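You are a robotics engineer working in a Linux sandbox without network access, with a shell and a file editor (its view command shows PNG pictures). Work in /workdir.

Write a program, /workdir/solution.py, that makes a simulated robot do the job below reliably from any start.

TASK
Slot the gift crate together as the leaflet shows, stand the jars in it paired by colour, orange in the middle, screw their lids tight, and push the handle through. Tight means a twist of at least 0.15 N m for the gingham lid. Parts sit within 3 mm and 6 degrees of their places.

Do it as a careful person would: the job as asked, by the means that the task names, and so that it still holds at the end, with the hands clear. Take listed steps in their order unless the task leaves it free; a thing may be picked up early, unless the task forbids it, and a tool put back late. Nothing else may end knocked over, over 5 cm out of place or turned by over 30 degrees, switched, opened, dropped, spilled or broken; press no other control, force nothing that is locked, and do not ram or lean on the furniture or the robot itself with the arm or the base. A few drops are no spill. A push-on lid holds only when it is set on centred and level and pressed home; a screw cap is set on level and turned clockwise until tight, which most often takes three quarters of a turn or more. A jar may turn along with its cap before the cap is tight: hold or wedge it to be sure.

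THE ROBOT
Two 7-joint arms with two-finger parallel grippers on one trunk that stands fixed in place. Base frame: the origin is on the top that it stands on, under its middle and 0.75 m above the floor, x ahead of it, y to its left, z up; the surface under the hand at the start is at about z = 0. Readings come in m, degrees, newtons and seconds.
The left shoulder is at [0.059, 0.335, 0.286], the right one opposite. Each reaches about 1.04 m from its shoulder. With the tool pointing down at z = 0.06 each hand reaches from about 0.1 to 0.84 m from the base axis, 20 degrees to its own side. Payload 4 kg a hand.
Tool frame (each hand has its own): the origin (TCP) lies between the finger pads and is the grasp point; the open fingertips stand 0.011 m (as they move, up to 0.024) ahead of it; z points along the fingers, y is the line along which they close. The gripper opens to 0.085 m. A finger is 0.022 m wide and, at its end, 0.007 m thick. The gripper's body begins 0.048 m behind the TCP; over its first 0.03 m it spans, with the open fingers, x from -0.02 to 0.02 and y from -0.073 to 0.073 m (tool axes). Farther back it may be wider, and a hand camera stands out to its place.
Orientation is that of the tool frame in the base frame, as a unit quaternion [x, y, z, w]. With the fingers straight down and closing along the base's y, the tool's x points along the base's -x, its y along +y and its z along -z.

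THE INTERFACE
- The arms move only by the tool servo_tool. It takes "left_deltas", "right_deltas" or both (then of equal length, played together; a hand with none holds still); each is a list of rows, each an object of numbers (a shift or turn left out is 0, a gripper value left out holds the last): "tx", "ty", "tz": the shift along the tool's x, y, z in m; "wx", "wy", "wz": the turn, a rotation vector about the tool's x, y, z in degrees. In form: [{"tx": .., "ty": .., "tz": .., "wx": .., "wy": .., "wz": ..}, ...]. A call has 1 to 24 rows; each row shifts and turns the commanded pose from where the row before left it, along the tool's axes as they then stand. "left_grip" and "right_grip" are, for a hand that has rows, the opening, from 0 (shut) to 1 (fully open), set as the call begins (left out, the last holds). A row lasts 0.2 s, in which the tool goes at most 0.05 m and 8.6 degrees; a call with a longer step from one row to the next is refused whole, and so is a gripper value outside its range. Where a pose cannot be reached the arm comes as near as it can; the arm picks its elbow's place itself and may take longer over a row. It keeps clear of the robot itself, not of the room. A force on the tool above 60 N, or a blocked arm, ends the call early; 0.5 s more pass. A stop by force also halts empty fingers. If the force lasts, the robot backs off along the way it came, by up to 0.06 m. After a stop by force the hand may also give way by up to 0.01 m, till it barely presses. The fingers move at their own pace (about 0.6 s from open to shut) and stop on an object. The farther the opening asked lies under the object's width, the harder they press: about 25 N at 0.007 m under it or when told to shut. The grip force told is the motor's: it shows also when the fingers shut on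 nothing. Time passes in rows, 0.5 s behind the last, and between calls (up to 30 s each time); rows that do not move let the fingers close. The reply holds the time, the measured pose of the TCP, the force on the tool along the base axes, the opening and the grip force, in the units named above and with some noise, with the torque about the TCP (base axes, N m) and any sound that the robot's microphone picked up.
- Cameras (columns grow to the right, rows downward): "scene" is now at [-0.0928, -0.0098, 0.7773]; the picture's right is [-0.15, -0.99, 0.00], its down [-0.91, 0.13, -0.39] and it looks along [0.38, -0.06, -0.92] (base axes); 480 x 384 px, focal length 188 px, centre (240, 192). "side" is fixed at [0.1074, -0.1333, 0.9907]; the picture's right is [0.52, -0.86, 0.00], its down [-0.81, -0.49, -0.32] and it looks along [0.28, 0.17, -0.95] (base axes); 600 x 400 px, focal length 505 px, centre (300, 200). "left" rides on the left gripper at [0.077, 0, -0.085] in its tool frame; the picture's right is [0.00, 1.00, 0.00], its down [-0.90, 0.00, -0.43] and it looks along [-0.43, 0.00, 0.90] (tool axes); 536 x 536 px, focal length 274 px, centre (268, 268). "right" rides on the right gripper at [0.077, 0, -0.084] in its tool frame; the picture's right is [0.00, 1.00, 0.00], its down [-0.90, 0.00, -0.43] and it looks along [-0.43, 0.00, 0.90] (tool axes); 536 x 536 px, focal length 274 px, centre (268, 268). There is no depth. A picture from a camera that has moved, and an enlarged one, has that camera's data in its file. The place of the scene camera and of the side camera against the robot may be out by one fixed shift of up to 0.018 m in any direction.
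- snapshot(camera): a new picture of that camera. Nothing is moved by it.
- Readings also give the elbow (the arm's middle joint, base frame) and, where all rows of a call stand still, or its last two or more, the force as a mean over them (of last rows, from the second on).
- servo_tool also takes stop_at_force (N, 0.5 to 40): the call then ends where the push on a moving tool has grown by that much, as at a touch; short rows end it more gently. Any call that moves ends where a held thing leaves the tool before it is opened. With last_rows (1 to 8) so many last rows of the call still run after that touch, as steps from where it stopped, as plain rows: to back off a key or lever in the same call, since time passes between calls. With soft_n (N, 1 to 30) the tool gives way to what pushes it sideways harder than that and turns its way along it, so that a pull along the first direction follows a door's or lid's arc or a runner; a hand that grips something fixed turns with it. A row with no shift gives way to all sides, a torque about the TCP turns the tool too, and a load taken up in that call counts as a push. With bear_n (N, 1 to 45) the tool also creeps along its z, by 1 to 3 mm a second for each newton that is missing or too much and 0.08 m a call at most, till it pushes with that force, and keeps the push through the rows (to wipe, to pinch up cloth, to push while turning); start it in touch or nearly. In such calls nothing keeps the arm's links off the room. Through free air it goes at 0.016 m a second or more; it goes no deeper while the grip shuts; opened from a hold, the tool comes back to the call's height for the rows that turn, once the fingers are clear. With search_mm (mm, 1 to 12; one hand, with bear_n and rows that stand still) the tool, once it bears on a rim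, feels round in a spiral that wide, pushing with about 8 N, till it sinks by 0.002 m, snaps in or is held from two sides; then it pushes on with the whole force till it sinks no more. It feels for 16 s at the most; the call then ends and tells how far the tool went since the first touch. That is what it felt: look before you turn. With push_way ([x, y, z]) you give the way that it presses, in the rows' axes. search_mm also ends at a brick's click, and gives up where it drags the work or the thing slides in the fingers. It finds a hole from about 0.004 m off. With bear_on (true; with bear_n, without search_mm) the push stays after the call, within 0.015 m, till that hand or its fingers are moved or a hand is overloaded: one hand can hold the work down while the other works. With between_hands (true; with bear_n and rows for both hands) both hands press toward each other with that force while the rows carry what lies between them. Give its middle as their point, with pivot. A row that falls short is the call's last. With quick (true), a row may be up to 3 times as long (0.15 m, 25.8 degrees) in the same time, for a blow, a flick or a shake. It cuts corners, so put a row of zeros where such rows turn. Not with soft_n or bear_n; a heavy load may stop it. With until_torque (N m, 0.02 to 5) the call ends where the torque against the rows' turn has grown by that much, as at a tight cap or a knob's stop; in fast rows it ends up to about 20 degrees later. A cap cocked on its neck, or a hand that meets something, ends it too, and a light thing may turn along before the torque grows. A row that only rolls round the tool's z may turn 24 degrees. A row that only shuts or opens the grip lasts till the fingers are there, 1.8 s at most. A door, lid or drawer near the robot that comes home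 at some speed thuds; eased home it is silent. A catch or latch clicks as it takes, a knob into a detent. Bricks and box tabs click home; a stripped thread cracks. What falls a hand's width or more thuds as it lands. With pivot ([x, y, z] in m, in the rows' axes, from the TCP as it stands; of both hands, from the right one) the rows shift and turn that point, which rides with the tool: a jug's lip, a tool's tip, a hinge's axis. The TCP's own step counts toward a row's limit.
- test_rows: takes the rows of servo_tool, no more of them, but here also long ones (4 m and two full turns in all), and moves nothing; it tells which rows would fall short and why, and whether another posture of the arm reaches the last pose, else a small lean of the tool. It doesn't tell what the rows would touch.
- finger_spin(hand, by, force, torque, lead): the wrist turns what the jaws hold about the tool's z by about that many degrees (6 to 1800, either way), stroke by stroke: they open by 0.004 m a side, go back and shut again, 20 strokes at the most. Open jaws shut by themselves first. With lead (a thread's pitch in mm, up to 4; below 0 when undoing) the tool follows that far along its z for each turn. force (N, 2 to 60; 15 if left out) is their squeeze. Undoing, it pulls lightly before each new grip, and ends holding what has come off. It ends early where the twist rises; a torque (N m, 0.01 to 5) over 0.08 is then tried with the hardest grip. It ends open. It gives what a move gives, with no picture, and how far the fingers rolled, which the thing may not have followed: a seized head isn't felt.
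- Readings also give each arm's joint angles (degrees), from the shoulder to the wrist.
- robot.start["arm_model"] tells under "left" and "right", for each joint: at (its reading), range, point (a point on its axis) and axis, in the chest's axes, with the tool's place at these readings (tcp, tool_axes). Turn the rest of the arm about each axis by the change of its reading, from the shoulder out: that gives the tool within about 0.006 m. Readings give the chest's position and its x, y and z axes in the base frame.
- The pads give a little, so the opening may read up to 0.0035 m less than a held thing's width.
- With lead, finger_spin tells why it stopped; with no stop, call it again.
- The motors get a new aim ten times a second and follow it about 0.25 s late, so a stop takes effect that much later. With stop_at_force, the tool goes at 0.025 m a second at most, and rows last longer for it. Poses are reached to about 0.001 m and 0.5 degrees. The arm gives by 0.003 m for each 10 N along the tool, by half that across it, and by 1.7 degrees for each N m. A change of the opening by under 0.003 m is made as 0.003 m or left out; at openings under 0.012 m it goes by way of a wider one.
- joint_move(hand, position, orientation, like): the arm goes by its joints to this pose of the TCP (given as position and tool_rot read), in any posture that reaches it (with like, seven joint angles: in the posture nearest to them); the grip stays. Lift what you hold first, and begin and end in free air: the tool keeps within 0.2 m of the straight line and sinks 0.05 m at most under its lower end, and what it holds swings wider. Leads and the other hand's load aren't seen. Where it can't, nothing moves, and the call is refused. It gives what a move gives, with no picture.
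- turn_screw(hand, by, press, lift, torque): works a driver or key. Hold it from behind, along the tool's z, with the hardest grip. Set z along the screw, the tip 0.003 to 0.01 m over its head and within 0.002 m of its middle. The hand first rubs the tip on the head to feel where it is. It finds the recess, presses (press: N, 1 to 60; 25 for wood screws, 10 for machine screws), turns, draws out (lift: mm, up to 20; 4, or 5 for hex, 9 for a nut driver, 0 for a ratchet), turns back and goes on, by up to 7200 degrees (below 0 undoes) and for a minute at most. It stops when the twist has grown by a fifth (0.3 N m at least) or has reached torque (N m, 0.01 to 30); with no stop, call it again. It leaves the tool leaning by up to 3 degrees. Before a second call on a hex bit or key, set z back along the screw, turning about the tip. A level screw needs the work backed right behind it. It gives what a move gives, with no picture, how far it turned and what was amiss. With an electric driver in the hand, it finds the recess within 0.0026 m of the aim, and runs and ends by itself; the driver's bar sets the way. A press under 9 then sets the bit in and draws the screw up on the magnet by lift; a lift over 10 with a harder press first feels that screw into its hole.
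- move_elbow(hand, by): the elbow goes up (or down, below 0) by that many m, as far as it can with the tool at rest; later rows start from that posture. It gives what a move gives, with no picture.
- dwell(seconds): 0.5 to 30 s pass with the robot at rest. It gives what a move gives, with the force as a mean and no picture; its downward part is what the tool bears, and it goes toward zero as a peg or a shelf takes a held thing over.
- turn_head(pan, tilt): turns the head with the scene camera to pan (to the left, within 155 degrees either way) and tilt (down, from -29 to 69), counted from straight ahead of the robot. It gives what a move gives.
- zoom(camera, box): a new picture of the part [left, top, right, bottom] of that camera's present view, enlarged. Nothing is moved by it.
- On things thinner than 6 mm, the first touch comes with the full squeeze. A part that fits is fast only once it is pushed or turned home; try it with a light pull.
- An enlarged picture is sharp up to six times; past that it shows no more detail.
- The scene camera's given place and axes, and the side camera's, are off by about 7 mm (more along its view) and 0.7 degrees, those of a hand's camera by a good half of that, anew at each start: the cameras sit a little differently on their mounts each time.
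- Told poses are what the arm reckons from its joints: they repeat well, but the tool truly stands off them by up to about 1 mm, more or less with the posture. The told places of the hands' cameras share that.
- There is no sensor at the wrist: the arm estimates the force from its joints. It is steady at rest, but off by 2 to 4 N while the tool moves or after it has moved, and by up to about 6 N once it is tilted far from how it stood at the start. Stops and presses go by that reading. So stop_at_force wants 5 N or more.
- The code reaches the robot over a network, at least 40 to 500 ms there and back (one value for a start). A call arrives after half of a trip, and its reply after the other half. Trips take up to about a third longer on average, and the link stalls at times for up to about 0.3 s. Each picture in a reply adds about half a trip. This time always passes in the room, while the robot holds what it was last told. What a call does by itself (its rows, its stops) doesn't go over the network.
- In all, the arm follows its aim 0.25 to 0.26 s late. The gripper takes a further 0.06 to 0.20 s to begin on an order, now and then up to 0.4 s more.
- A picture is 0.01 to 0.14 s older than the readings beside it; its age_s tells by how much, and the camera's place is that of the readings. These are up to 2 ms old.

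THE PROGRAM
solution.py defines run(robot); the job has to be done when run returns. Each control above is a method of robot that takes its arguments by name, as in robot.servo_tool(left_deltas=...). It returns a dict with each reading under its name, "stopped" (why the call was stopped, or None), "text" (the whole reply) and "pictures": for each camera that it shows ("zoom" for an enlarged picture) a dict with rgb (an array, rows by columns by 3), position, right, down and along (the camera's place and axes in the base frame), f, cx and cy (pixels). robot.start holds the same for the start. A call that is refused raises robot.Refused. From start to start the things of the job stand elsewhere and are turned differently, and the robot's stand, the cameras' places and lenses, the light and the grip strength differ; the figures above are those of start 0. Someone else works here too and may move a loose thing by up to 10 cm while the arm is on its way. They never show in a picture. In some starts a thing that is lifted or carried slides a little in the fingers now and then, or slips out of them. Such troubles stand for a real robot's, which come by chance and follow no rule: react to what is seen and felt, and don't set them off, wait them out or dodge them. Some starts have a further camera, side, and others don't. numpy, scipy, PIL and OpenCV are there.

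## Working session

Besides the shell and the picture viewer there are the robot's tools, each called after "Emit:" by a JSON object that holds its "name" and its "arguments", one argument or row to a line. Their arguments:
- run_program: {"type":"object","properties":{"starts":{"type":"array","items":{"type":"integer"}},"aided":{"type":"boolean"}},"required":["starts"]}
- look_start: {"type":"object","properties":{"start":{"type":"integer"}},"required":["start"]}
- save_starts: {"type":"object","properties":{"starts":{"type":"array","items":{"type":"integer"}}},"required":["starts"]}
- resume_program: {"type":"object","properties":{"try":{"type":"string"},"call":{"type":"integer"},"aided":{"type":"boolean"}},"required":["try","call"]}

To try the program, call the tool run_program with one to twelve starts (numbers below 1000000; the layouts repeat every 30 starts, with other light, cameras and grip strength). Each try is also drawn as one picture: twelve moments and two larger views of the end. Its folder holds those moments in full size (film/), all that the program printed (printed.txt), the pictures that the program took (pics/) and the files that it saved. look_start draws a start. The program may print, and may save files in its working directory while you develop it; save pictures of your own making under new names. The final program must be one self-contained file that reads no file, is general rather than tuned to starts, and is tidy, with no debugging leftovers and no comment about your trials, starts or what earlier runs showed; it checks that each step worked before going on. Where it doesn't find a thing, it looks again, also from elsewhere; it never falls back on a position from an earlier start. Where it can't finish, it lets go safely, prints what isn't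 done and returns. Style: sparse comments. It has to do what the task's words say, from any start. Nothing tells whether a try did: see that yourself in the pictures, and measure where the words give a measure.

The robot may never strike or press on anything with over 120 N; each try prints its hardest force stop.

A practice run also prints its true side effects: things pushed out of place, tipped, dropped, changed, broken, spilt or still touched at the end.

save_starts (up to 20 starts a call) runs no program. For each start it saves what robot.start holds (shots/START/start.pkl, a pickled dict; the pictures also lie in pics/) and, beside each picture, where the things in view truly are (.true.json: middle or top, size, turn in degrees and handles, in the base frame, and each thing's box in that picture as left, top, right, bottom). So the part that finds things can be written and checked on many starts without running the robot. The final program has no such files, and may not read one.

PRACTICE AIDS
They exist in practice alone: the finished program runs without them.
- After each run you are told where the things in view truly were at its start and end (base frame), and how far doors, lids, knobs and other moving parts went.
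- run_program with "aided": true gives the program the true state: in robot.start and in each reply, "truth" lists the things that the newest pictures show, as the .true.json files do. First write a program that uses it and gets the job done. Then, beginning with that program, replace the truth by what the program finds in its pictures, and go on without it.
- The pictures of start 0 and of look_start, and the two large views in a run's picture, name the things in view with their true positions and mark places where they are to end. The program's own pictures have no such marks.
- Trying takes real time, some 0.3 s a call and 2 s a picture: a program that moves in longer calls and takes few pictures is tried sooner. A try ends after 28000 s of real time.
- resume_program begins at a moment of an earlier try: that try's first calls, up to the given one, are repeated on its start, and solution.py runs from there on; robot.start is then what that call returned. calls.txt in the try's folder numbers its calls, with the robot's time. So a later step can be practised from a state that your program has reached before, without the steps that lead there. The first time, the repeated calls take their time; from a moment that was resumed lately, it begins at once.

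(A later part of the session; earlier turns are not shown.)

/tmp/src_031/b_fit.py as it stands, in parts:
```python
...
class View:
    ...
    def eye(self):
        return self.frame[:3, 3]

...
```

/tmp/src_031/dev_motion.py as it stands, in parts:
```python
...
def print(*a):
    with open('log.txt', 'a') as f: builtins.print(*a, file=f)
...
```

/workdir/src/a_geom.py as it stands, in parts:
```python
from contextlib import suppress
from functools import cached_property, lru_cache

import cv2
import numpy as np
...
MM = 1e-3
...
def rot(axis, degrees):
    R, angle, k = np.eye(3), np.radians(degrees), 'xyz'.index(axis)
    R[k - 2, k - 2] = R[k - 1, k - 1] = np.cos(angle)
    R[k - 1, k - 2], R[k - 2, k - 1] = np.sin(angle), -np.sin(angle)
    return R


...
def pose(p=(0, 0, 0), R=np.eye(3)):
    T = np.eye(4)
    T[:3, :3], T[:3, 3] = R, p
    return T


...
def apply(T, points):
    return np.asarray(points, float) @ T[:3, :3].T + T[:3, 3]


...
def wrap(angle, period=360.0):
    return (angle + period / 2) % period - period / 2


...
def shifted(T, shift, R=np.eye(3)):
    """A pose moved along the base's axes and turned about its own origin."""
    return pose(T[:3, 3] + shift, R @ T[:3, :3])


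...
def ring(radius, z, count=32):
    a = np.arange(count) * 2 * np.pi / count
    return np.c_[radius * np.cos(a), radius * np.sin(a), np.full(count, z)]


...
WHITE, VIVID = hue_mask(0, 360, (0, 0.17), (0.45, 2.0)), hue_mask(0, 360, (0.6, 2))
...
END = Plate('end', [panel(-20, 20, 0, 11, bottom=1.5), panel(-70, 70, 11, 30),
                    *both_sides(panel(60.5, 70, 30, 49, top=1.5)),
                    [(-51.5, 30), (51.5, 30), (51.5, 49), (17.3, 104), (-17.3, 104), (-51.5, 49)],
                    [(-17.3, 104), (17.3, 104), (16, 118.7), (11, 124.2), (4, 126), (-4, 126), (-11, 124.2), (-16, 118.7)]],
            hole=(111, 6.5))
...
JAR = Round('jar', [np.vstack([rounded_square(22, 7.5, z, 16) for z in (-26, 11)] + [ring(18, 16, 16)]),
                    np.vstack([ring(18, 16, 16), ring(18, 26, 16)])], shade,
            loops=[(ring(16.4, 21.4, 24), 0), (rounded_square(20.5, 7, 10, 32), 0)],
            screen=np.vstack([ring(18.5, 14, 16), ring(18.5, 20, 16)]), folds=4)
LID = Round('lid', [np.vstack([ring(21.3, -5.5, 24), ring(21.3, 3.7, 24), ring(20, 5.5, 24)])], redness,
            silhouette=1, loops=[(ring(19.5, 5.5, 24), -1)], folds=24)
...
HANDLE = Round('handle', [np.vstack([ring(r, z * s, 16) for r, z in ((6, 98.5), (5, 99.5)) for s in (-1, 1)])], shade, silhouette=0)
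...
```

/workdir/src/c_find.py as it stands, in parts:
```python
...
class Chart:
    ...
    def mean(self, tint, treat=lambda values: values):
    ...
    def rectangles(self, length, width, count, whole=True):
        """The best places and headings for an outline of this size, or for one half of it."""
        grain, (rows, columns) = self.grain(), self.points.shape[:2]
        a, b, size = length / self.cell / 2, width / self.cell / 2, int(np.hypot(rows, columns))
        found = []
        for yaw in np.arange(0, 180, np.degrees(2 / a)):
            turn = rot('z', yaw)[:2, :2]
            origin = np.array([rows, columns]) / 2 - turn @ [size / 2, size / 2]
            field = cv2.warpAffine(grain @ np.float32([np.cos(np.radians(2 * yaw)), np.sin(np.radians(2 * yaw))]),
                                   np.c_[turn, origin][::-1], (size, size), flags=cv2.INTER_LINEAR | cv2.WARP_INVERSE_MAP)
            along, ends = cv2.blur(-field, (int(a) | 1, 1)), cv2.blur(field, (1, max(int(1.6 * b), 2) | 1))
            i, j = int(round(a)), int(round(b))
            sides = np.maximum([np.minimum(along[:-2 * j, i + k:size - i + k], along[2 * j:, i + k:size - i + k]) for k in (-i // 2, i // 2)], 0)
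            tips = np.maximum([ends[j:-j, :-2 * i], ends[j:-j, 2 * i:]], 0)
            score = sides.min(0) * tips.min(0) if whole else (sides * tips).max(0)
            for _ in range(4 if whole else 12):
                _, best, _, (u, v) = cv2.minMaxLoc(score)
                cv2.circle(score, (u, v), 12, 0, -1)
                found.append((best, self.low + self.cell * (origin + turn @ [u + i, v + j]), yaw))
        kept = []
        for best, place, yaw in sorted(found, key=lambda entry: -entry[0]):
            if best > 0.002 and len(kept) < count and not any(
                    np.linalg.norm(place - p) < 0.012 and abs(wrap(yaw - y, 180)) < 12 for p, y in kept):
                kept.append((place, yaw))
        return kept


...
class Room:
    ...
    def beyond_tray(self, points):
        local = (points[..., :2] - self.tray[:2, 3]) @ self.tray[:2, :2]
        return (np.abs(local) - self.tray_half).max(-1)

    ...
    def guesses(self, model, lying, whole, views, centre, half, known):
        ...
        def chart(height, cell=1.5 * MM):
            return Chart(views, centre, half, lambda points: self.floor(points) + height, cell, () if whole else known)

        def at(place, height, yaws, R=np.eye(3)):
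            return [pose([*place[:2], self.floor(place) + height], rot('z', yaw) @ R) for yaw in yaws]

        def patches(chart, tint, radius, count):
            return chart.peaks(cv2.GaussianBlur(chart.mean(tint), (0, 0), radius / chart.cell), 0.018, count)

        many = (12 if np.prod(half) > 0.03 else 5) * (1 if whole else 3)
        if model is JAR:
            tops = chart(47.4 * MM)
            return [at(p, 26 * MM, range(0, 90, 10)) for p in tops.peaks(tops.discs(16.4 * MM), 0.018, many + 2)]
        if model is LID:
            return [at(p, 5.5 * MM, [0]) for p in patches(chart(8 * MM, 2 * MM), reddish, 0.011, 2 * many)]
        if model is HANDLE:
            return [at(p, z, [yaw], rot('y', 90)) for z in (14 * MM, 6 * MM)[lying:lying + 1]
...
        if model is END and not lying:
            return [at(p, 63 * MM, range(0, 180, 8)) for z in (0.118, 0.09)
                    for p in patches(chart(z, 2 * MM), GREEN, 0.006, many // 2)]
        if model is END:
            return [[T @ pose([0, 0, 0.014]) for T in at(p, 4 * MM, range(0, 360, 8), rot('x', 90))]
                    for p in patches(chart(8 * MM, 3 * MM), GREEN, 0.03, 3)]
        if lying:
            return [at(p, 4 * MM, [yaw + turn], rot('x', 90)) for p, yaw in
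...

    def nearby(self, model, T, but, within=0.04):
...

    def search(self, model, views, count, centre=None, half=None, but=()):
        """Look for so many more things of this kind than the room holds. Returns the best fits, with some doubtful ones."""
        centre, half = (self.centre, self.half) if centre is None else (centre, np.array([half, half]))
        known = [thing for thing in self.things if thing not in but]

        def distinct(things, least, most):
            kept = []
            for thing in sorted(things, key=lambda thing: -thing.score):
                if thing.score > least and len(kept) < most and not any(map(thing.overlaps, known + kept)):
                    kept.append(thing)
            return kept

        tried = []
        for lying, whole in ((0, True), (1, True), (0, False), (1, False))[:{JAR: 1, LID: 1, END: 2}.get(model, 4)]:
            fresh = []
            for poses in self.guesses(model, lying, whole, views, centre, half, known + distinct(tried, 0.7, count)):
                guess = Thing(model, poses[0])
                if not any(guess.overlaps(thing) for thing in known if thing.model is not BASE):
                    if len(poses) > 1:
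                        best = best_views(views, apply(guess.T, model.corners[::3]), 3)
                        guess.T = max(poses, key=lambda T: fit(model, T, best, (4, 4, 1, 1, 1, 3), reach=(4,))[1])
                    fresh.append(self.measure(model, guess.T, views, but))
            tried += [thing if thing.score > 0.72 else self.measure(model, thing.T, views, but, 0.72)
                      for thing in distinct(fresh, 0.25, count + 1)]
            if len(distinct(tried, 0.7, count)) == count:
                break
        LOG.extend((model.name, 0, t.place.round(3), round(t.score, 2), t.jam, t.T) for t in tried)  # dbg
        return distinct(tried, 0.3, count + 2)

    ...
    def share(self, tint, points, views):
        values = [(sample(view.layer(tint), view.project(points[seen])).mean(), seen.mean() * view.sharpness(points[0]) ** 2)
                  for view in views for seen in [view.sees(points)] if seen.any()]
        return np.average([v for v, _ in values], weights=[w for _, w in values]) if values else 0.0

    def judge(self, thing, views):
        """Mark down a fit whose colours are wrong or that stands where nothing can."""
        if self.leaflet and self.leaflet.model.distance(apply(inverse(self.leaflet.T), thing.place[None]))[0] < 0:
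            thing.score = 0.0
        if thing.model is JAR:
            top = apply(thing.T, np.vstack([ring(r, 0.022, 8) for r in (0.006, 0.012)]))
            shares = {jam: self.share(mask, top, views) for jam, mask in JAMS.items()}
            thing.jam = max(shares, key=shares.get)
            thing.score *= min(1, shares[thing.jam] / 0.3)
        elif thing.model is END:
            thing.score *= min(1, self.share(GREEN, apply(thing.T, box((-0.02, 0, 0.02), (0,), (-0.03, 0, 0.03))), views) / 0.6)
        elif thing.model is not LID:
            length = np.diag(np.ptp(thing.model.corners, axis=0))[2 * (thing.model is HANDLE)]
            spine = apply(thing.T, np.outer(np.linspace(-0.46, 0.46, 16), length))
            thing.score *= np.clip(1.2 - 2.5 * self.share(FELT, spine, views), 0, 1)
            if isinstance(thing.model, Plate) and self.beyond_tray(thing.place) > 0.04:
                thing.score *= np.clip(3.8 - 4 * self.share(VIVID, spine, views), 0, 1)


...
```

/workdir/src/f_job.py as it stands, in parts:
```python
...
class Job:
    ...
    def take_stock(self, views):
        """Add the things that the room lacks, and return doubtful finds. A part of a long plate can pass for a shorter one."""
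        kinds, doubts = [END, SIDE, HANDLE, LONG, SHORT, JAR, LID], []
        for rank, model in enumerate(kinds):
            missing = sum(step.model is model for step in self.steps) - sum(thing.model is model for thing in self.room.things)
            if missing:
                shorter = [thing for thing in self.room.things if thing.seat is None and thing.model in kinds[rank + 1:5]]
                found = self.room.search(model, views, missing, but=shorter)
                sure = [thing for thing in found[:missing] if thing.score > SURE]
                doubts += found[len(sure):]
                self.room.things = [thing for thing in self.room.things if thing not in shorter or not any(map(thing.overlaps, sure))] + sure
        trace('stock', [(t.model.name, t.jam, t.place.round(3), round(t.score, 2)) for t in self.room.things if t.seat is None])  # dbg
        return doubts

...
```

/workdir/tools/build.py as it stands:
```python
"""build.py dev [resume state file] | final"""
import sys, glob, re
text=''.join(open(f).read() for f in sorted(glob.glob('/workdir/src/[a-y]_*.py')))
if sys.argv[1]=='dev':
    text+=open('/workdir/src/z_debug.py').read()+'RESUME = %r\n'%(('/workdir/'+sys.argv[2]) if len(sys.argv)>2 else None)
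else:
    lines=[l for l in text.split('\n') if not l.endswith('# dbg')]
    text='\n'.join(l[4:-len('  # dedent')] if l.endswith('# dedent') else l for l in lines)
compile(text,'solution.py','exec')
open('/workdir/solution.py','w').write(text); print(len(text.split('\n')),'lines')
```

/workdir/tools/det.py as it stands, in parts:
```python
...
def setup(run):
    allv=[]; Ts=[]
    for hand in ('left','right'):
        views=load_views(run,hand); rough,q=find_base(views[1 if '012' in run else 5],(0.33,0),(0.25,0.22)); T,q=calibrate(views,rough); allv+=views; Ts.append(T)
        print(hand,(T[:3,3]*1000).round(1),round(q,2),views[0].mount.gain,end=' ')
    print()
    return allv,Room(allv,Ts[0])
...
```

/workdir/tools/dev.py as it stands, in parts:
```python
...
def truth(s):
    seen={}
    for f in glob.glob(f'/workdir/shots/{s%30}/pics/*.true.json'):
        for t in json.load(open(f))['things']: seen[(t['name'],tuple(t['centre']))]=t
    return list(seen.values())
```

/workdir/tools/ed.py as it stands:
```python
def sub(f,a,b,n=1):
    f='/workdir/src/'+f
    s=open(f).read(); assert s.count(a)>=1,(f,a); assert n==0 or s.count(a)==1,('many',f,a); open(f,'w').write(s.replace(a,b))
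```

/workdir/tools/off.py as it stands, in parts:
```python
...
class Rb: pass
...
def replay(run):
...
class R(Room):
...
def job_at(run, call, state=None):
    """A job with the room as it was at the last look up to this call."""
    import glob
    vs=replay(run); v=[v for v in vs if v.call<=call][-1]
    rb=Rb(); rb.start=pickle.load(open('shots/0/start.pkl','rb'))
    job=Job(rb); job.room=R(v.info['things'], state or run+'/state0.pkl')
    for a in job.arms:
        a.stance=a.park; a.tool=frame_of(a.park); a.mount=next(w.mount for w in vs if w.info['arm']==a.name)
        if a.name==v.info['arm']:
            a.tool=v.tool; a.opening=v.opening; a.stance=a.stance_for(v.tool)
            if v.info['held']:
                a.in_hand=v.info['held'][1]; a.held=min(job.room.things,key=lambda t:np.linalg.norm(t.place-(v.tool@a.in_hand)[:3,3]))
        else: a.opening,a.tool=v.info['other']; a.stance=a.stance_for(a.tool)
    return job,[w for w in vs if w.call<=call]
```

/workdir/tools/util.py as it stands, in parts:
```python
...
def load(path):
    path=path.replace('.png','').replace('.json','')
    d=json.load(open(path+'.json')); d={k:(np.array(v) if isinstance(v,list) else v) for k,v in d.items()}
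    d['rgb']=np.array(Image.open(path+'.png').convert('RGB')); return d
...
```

View /workdir/v/m.png

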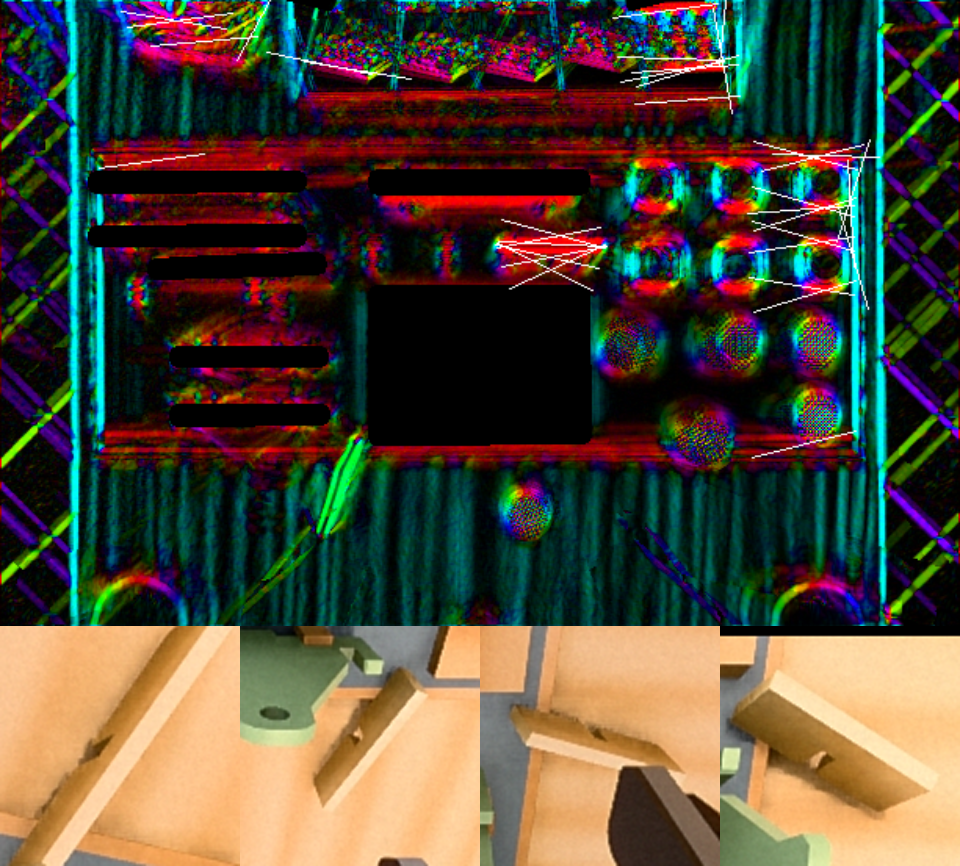

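```bash
cd /workdir && cat > tools/e1.py <<'EOF'
import sys; sys.path.insert(0,'tools')
from ed import sub
sub('c_find.py', '''if whole else (sides * tips).max(0)''', '''if whole else sides.mean(0) * sides.max(0) * (0.3 + tips.sum(0))''')
sub('c_find.py', '''        """The best places and headings for an outline of this size, or for one half of it."""''', '''        """The best places and headings for an outline of this size; unless it has to be whole, its ends may be faint."""''')
sub('c_find.py', '''np.linalg.norm(place - p) < 0.012 and abs(wrap(yaw - y, 180)) < 12 for''', '''np.linalg.norm(place - p) < (0.012 if whole else 0.025) and abs(wrap(yaw - y, 180)) < 12 for''')
sub('c_find.py', '''        many = (12 if np.prod(half) > 0.03 else 5) * (1 if whole else 3)
''', '''        def bars(height, length, width, count, turn=0, R=np.eye(3), under=0.0):
            return [[shifted(at(place, height - under, [yaw + turn], R)[0], rot('z', yaw)[:, 0] * slide * MM) for slide in slides]
                    for place, yaw in chart(height).rectangles(length, width, count * (2 - whole), whole)]

        many, slides = 12 if np.prod(half) > 0.03 else 5, [0] if whole else range(-18, 19, 6)
''')
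sub('c_find.py', '''            return [at(p, z, [yaw], rot('y', 90)) for z in (14 * MM, 6 * MM)[lying:lying + 1]
                    for p, yaw in chart(z).rectangles(0.199, 0.012, many // 2, whole)]
''', '''            return bars((14 * MM, 6 * MM)[lying], HANDLE.height, 12 * MM, many // 2, rot('y', 90))
''')
sub('c_find.py', '''            return [at(p, 4 * MM, [yaw + turn], rot('x', 90)) for p, yaw in
                    chart(8 * MM).rectangles(model.length, model.height, many // 2, whole) for turn in (0, 180)]
        return [at(p, model.height / 2, [yaw]) for p, yaw in chart(model.height).rectangles(model.length, 8 * MM, many, whole)]
''', '''            return [[T @ pose(R=rot('y', turn)) for T in poses] for turn in (0, 180)
                    for poses in bars(8 * MM, model.length, model.height, many // 2, rot('x', 90), 4 * MM)]
        return bars(model.height, model.length, 8 * MM, many, np.eye(3), model.height / 2)
''')
sub('c_find.py', '''        def bars(height, length, width, count, turn=0, R=np.eye(3), under=0.0):
            return [[shifted(at(place, height - under, [yaw + turn], R)[0],''', '''        def bars(height, length, width, count, R, under=0.0):
            return [[shifted(at(place, height - under, [yaw], R)[0],''')
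sub('c_find.py', '''    def search(self, model, views, count, centre=None, half=None, but=()):''', '''    def search(self, model, views, count, centre=None, half=None, but=(), thorough=True):''')
sub('c_find.py', '''[:{JAR: 1, LID: 1, END: 2}.get(model, 4)]:''', '''[:{JAR: 1, LID: 1, END: 2}.get(model, 2 + 2 * thorough)]:''')
sub('c_find.py', '''known + distinct(tried, 0.7, count)):''', '''known + distinct(tried, 0.7, count) + self.fixtures[2:]):''')
sub('f_job.py', '''        for rank, model in enumerate(kinds):
''', '''        for thorough, (rank, model) in product((False, True), enumerate(kinds)):
''')
sub('f_job.py', '''            if missing:
                shorter''', '''            if missing and not (thorough and model in (END, JAR, LID)):
                shorter''')
sub('f_job.py', '''but=shorter)''', '''but=shorter, thorough=thorough)''')
sub('f_job.py', '''                doubts += found[len(sure):]
''', '''                doubts = [thing for thing in doubts if thing.model is not model] + found[len(sure):]
''')
sub('a_geom.py', '''from functools import cached_property, lru_cache
''', '''from functools import cached_property, lru_cache
from itertools import product
''')
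EOF
python3 tools/e1.py && python3 tools/build.py dev && cat > tools/stock.py <<'EOF'
"""stock.py run... : take_stock on the survey views of a run"""
from off import *
S.trace=lambda *a: None
for run in sys.argv[1:]:
    s=int(run.split('start')[1]); t0=time.time()
    if '012' in run:
        views,room=det.setup(run)
    else:
        st=pickle.load(open(run+'/state0.pkl','rb')); views=[v for v in replay(run) if v.call<=st['calls']]
        room=R(st['room'],run+'/state0.pkl'); room.things=room.things[:1]
    rb=Rb(); rb.start=pickle.load(open('shots/0/start.pkl','rb')); job=Job(rb); job.room=room
    doubts=job.take_stock(views); tr=truth(s); out=[]
    for th in room.things[1:]:
        if th.model is not LID:
            d=min(np.linalg.norm(x['centre']-th.place) for x in tr if th.model.name in x['name'])
            if d>0.004 or th.score<0.7: out.append('%s %s %.2f d%.0f'%(th.model.name,th.place.round(3),th.score,d*1000))
    print('==',run,len(room.things)-1,out,'doubts',[(t.model.name,t.place.round(3),round(float(t.score),2)) for t in doubts],'%.0fs'%(time.time()-t0))
EOF
(python3 tools/stock.py runs/012_start{53,31,43} > v/a.txt 2>&1 & python3 tools/stock.py runs/031_start11 runs/012_start{30,49} > v/b.txt 2>&1; wait; cat v/a.txt v/b.txt | grep -v ^left)
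```

```text
2250 lines
== runs/012_start53 20 [] doubts [('handle', array([ 0.26 , -0.302,  0.015]), 0.6), ('long divider', array([0.652, 0.263, 0.016]), 0.34), ('short divider', array([0.452, 0.216, 0.024]), 0.47), ('short divider', array([0.652, 0.258, 0.013]), 0.38)] 52s
== runs/012_start31 20 [] doubts [('end', array([0.329, 0.224, 0.066]), 0.4), ('handle', array([ 0.553, -0.008,  0.02 ]), 0.54), ('long divider', array([0.642, 0.256, 0.021]), 0.42), ('jar', array([0.686, 0.303, 0.026]), 0.57)] 33s
== runs/012_start43 20 [] doubts [('side', array([ 0.546, -0.292,  0.024]), 0.43), ('long divider', array([0.647, 0.257, 0.021]), 0.38)] 32s
== runs/031_start11 20 [] doubts [('jar', array([0.686, 0.305, 0.026]), 0.51), ('long divider', array([ 0.454, -0.042,  0.024]), 0.42), ('long divider', array([0.637, 0.258, 0.023]), 0.38)] 64s
== runs/012_start30 20 ['long divider [0.226 0.283 0.008] 0.65 d2'] doubts [('long divider', array([0.658, 0.255, 0.022]), 0.35), ('short divider', array([0.299, 0.238, 0.019]), 0.41), ('short divider', array([ 0.597, -0.061,  0.005]), 0.33)] 37s
== runs/012_start49 20 [] doubts [('side', array([ 0.544, -0.263,  0.026]), 0.41), ('handle', array([0.408, 0.277, 0.016]), 0.34), ('long divider', array([0.538, 0.384, 0.019]), 0.4), ('short divider', array([0.517, 0.375, 0.024]), 0.41), ('jar', array([0.687, 0.312, 0.026]), 0.55)] 38s
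```

```bash
cd /workdir && cat > tools/e1.py <<'EOF'
import sys; sys.path.insert(0,'tools')
from ed import sub
sub('c_find.py', '''            if isinstance(thing.model, Plate) and self.beyond_tray(thing.place) > 0.04:
                thing.score *= np.clip(3.8 - 4 * self.share(VIVID, spine, views), 0, 1)
''', '')
sub('c_find.py', '''            thing.score = 0.0
        if thing.model is JAR:''', '''            thing.score = 0.0
        if self.beyond_tray(thing.place) > 0.04 and thing.place[2] < 0.08:
            thing.score *= np.clip(3.2 - 4 * self.share(VIVID, ring(0.035, 0, 16) + thing.place * [1, 1, 0.3], views), 0, 1)
        if thing.model is JAR:''')
EOF
python3 tools/e1.py && python3 tools/build.py dev runs/031_start2/state18.pkl && python3 tools/stock.py runs/012_start{31,49} | grep -v ^left
```

```text
2250 lines
== runs/012_start31 20 [] doubts [('end', array([0.329, 0.224, 0.066]), 0.4), ('handle', array([ 0.553, -0.008,  0.02 ]), 0.54), ('long divider', array([0.642, 0.256, 0.021]), 0.42), ('short divider', array([0.667, 0.286, 0.015]), 0.57)] 33s
== runs/012_start49 20 [] doubts [('side', array([ 0.544, -0.263,  0.026]), 0.41), ('handle', array([0.408, 0.277, 0.016]), 0.34), ('long divider', array([0.538, 0.384, 0.019]), 0.4), ('short divider', array([0.649, 0.268, 0.019]), 0.57)] 39s
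```

Emit:
{"name": "resume_program", "arguments": {
  "try": "031_start2",
  "call": 782,
  "aided": true
}}

```text
start 2: the program ran to its end; ended at 1531 s after 195 calls; force stops 0; side effects: none; picture: runs/032_start2/film.png
truly, at the start (base frame, m): crate end middle [0.348, 0.22, 0.072], turned -90.0 degrees; crate side middle [0.515, 0.27, 0.028], turned -90.0 degrees; short divider middle [0.207, 0.137, 0.015], turned 98.0 degrees; crate end middle [0.292, 0.22, 0.072], turned -90.0 degrees; crate side middle [0.463, 0.27, 0.028], turned -90.0 degrees; short divider middle [0.455, -0.07, 0.024], turned -90.0 degrees; long divider middle [0.408, 0.27, 0.024], turned -90.0 degrees; little cherry jam jar middle [0.535, -0.19, 0.035], turned 116.0 degrees; little cherry jam jar middle [0.437, -0.25, 0.035], turned -90.0 degrees; little apricot jam jar middle [0.612, -0.32, 0.026], turned -132.0 degrees; little apricot jam jar middle [0.437, -0.33, 0.035], turned -90.0 degrees; little grape jam jar middle [0.513, -0.33, 0.035], turned -90.0 degrees; little grape jam jar middle [0.437, -0.17, 0.035], turned -90.0 degrees; crate handle middle [0.515, 0.0, 0.023], turned 0.0 degrees; gingham lid middle [0.361, -0.17, 0.015], turned -90.0 degrees; gingham lid middle [0.256, -0.157, 0.015], turned 28.0 degrees
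truly, at the end (base frame, m): crate end middle [0.34, -0.084, 0.073], turned -180.0 degrees; crate side middle [0.284, 0.0, 0.04], turned -90.0 degrees; short divider middle [0.341, 0.029, 0.036], turned -180.0 degrees; crate end middle [0.34, 0.084, 0.073], turned -180.0 degrees; crate side middle [0.396, 0.001, 0.04], turned -90.0 degrees; short divider middle [0.341, -0.027, 0.036], turned 179.0 degrees; long divider middle [0.341, 0.001, 0.036], turned -89.0 degrees; little cherry jam jar middle [0.369, 0.057, 0.047], turned 90.0 degrees; little cherry jam jar middle [0.311, 0.056, 0.047], turned 0.0 degrees; little apricot jam jar middle [0.368, 0.003, 0.047], turned -179.0 degrees; little apricot jam jar middle [0.313, 0.001, 0.047], turned 180.0 degrees; little grape jam jar middle [0.369, -0.056, 0.047], turned 1.0 degrees; little grape jam jar middle [0.312, -0.055, 0.047], turned -90.0 degrees; crate handle middle [0.34, -0.001, 0.12], turned 0.0 degrees; gingham lid middle [0.313, 0.001, 0.071], turned -164.0 degrees; gingham lid middle [0.368, 0.003, 0.071], turned 1.0 degrees
grape lid: the lid was set down for a new grip
The crate is packed.
```

```bash
cd /workdir && cat > tools/e1.py <<'EOF'
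import sys; sys.path.insert(0,'tools')
from ed import sub
sub('c_find.py', '''        if self.beyond_tray(thing.place) > 0.04 and thing.place[2] < 0.08:
            thing.score *= np.clip(3.2 - 4 * self.share(VIVID, ring(0.035, 0, 16) + thing.place * [1, 1, 0.3], views), 0, 1)
        if thing.model is JAR:''', '''        length = np.diag(np.ptp(thing.model.corners, axis=0))[2 * (thing.model is HANDLE)]
        spine = apply(thing.T, np.outer(np.linspace(-0.46, 0.46, 16), length))
        if self.beyond_tray(thing.place) > 0.04 and thing.place[2] < 0.08:
            plain = spine if isinstance(thing.model, Plate) else ring(0.035, 0, 16) + thing.place * [1, 1, 0.3]
            thing.score *= np.clip(3.7 - 4 * self.share(VIVID, plain, views), 0, 1)
        if thing.model is JAR:''')
sub('c_find.py', '''            length = np.diag(np.ptp(thing.model.corners, axis=0))[2 * (thing.model is HANDLE)]
            spine = apply(thing.T, np.outer(np.linspace(-0.46, 0.46, 16), length))
            thing.score *= np.clip(1.2''', '''            thing.score *= np.clip(1.2''')
EOF
python3 tools/e1.py && python3 tools/build.py dev && python3 tools/stock.py runs/012_start{31,49} | grep -v ^left; grep -n "plan\|twist\|TROUBLE\|final\|=== " runs/032_start2/log.txt | cut -c1-170 | head -50
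```

```text
2251 lines
== runs/012_start31 20 [] doubts [('end', array([0.329, 0.224, 0.066]), 0.4), ('handle', array([ 0.553, -0.008,  0.02 ]), 0.54), ('long divider', array([0.642, 0.256, 0.021]), 0.42)] 30s
== runs/012_start49 20 [] doubts [('side', array([ 0.544, -0.263,  0.026]), 0.41), ('handle', array([0.408, 0.277, 0.016]), 0.34), ('long divider', array([0.538, 0.384, 0.019]), 0.4), ('short divider', array([0.517, 0.375, 0.024]), 0.41), ('jar', array([0.687, 0.312, 0.026]), 0.55)] 38s
1:782 0 === step 18 grape lid real 700
2:782 0 plan taken lid 16.04 right [   0.2421   -0.3341    0.0344 -165.5503  -10.3324   13.707 ] 0.056
4:785 1239 plan taken lid 14.75 right [   0.2421   -0.3338    0.0347 -165.7968  -10.3839   13.1258] 0.056
6:788 1244 plan taken lid 14.25 right [   0.2426   -0.3344    0.0352 -165.6369  -10.2055   13.9307] 0.056
11:802 1268 TROUBLE the lid was set down for a new grip
13:807 1276 plan direct lid 47.82 right [   0.3908   -0.2343    0.0375 -135.0107    0.1231   -0.1243] 0.056
15:811 1286 plan direct lid 7.807 right [   0.3901   -0.2348    0.0375 -134.879    -0.       -0.    ] 0.056
17:814 1290 plan direct lid 7.807 right [   0.39     -0.2346    0.0375 -134.7934    0.       -0.    ] 0.056
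71:858 1348 stroke -29 -28 28.99 0.0411 twist -0.35
73:863 1355 stroke -29 -29.5 58.49 0.0415 twist -0.35
75:868 1362 stroke -29 -29.5 87.99 0.0415 twist -0.19
77:873 1368 stroke -29 -28 116 0.0411 twist -0.15
79:878 1374 stroke -29 -29.5 145.5 0.0415 twist -0.29
81:883 1381 stroke -29 -28 173.5 0.0415 twist -0.25
83:888 1387 stroke -25.51 -24.76 198.2 0.0422 twist -0.09
85:893 1393 stroke -7 -6.5 204.7 0.0411 twist 0.01
87:894 1394 twist 0.44
88:897 1397 stroke 7 8 196.7 0.0408 twist -0.19
90:902 1403 stroke 17.74 17.87 178.9 0.0415 twist -0.07
96:905 1406 === step 19 handle real 840
97:905 1406 plan direct handle 9.566 right [  0.5136  -0.0897   0.0456 -90.4453  -0.8452   0.0066] 0.026
99:908 1411 plan direct handle 9.563 right [  0.5151  -0.09     0.043  -90.0236  -0.0476   0.    ] 0.026
101:911 1414 plan direct handle 9.563 right [  0.5151  -0.09     0.0431 -90.0331  -0.0717   0.    ] 0.026
140:969 1505 === step 20 None real 900
142:976 1519 final 0.71 end err [-0.1  0.1 -1. ] true [ 0.34  -0.084  0.073] yaw 0.3/-180.0 tilt 0.0/0
143:976 1519 final 0.63 end err [ 0.   1.3 -1. ] true [0.34  0.084 0.073] yaw 0.1/-180.0 tilt 0.0/0
144:976 1519 final 0.92 side err [-0.2  0.8 -0. ] true [0.284 0.    0.04 ] yaw 90.2/-90.0 tilt 0.0/0
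145:976 1519 final 0.92 side err [ 0.1  0.2 -0. ] true [0.396 0.001 0.04 ] yaw 89.8/-90.0 tilt 0.0/0
146:976 1519 final 0.73 long divider err [-0.5  0.1 -0. ] true [0.341 0.001 0.036] yaw 90.8/-89.0 tilt 0.0/0
147:976 1519 final 0.82 short divider err [-0.2  0.5 -0. ] true [ 0.341 -0.027  0.036] yaw -1.2/179.0 tilt 0.0/0
148:976 1519 final 0.71 short divider err [-0.8  0.7 -0. ] true [0.341 0.029 0.036] yaw 0.1/-180.0 tilt 0.0/0
149:976 1519 final 0.31 jar err [ 0.1  0.9 -0. ] true [0.369 0.057 0.047] yaw -0.2/90.0 tilt 0.0/0
150:976 1519 final 0.53 jar err [-0.6  1.2  0. ] true [0.311 0.056 0.047] yaw 89.7/0.0 tilt 0.0/0
151:976 1519 final 0.39 jar err [-1.8 -0.6 -0. ] true [0.368 0.003 0.047] yaw -8.2/-179.0 tilt 0.0/0
152:976 1519 final 0.21 jar err [-0.6 -2.1 -0. ] true [0.313 0.001 0.047] yaw -85.8/180.0 tilt 0.0/0
153:976 1519 final 0.34 jar err [ 0.1 -0.5 -0. ] true [ 0.369 -0.056  0.047] yaw 91.0/1.0 tilt 0.0/0
154:976 1519 final 0.13 jar err [-1.5 -0.9 -0. ] true [ 0.312 -0.055  0.047] yaw -1.0/-90.0 tilt 0.0/0
155:976 1519 final 0.80 lid [369.2  57.6  70.4] y-75.26 tilt 0.4
156:976 1519 final 0.79 lid [311.1  56.7  70.5] y43.73 tilt 0.4
157:976 1519 final 0.86 lid err [ 0.2 -0.  -0.8] true [0.368 0.003 0.071] yaw 91.1/1.0 tilt 1.1/0
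158:976 1519 final 0.89 lid err [-0.2  0.4 -0.5] true [0.313 0.001 0.071] yaw -74.1/-164.0 tilt 1.2/0
159:976 1519 final 0.82 lid [369.3 -55.3  70.1] y-177.82 tilt 1.1
160:976 1519 final 0.76 lid [311.2 -54.6  70.6] y-87.37 tilt 0.7
161:976 1519 final 0.87 handle err [0.2 0.7 0.2] true [ 0.34  -0.001  0.12 ] yaw -89.9/0.0 tilt 89.8/90
162:977 1531 === end real 916 cpu 29 MB 185
```

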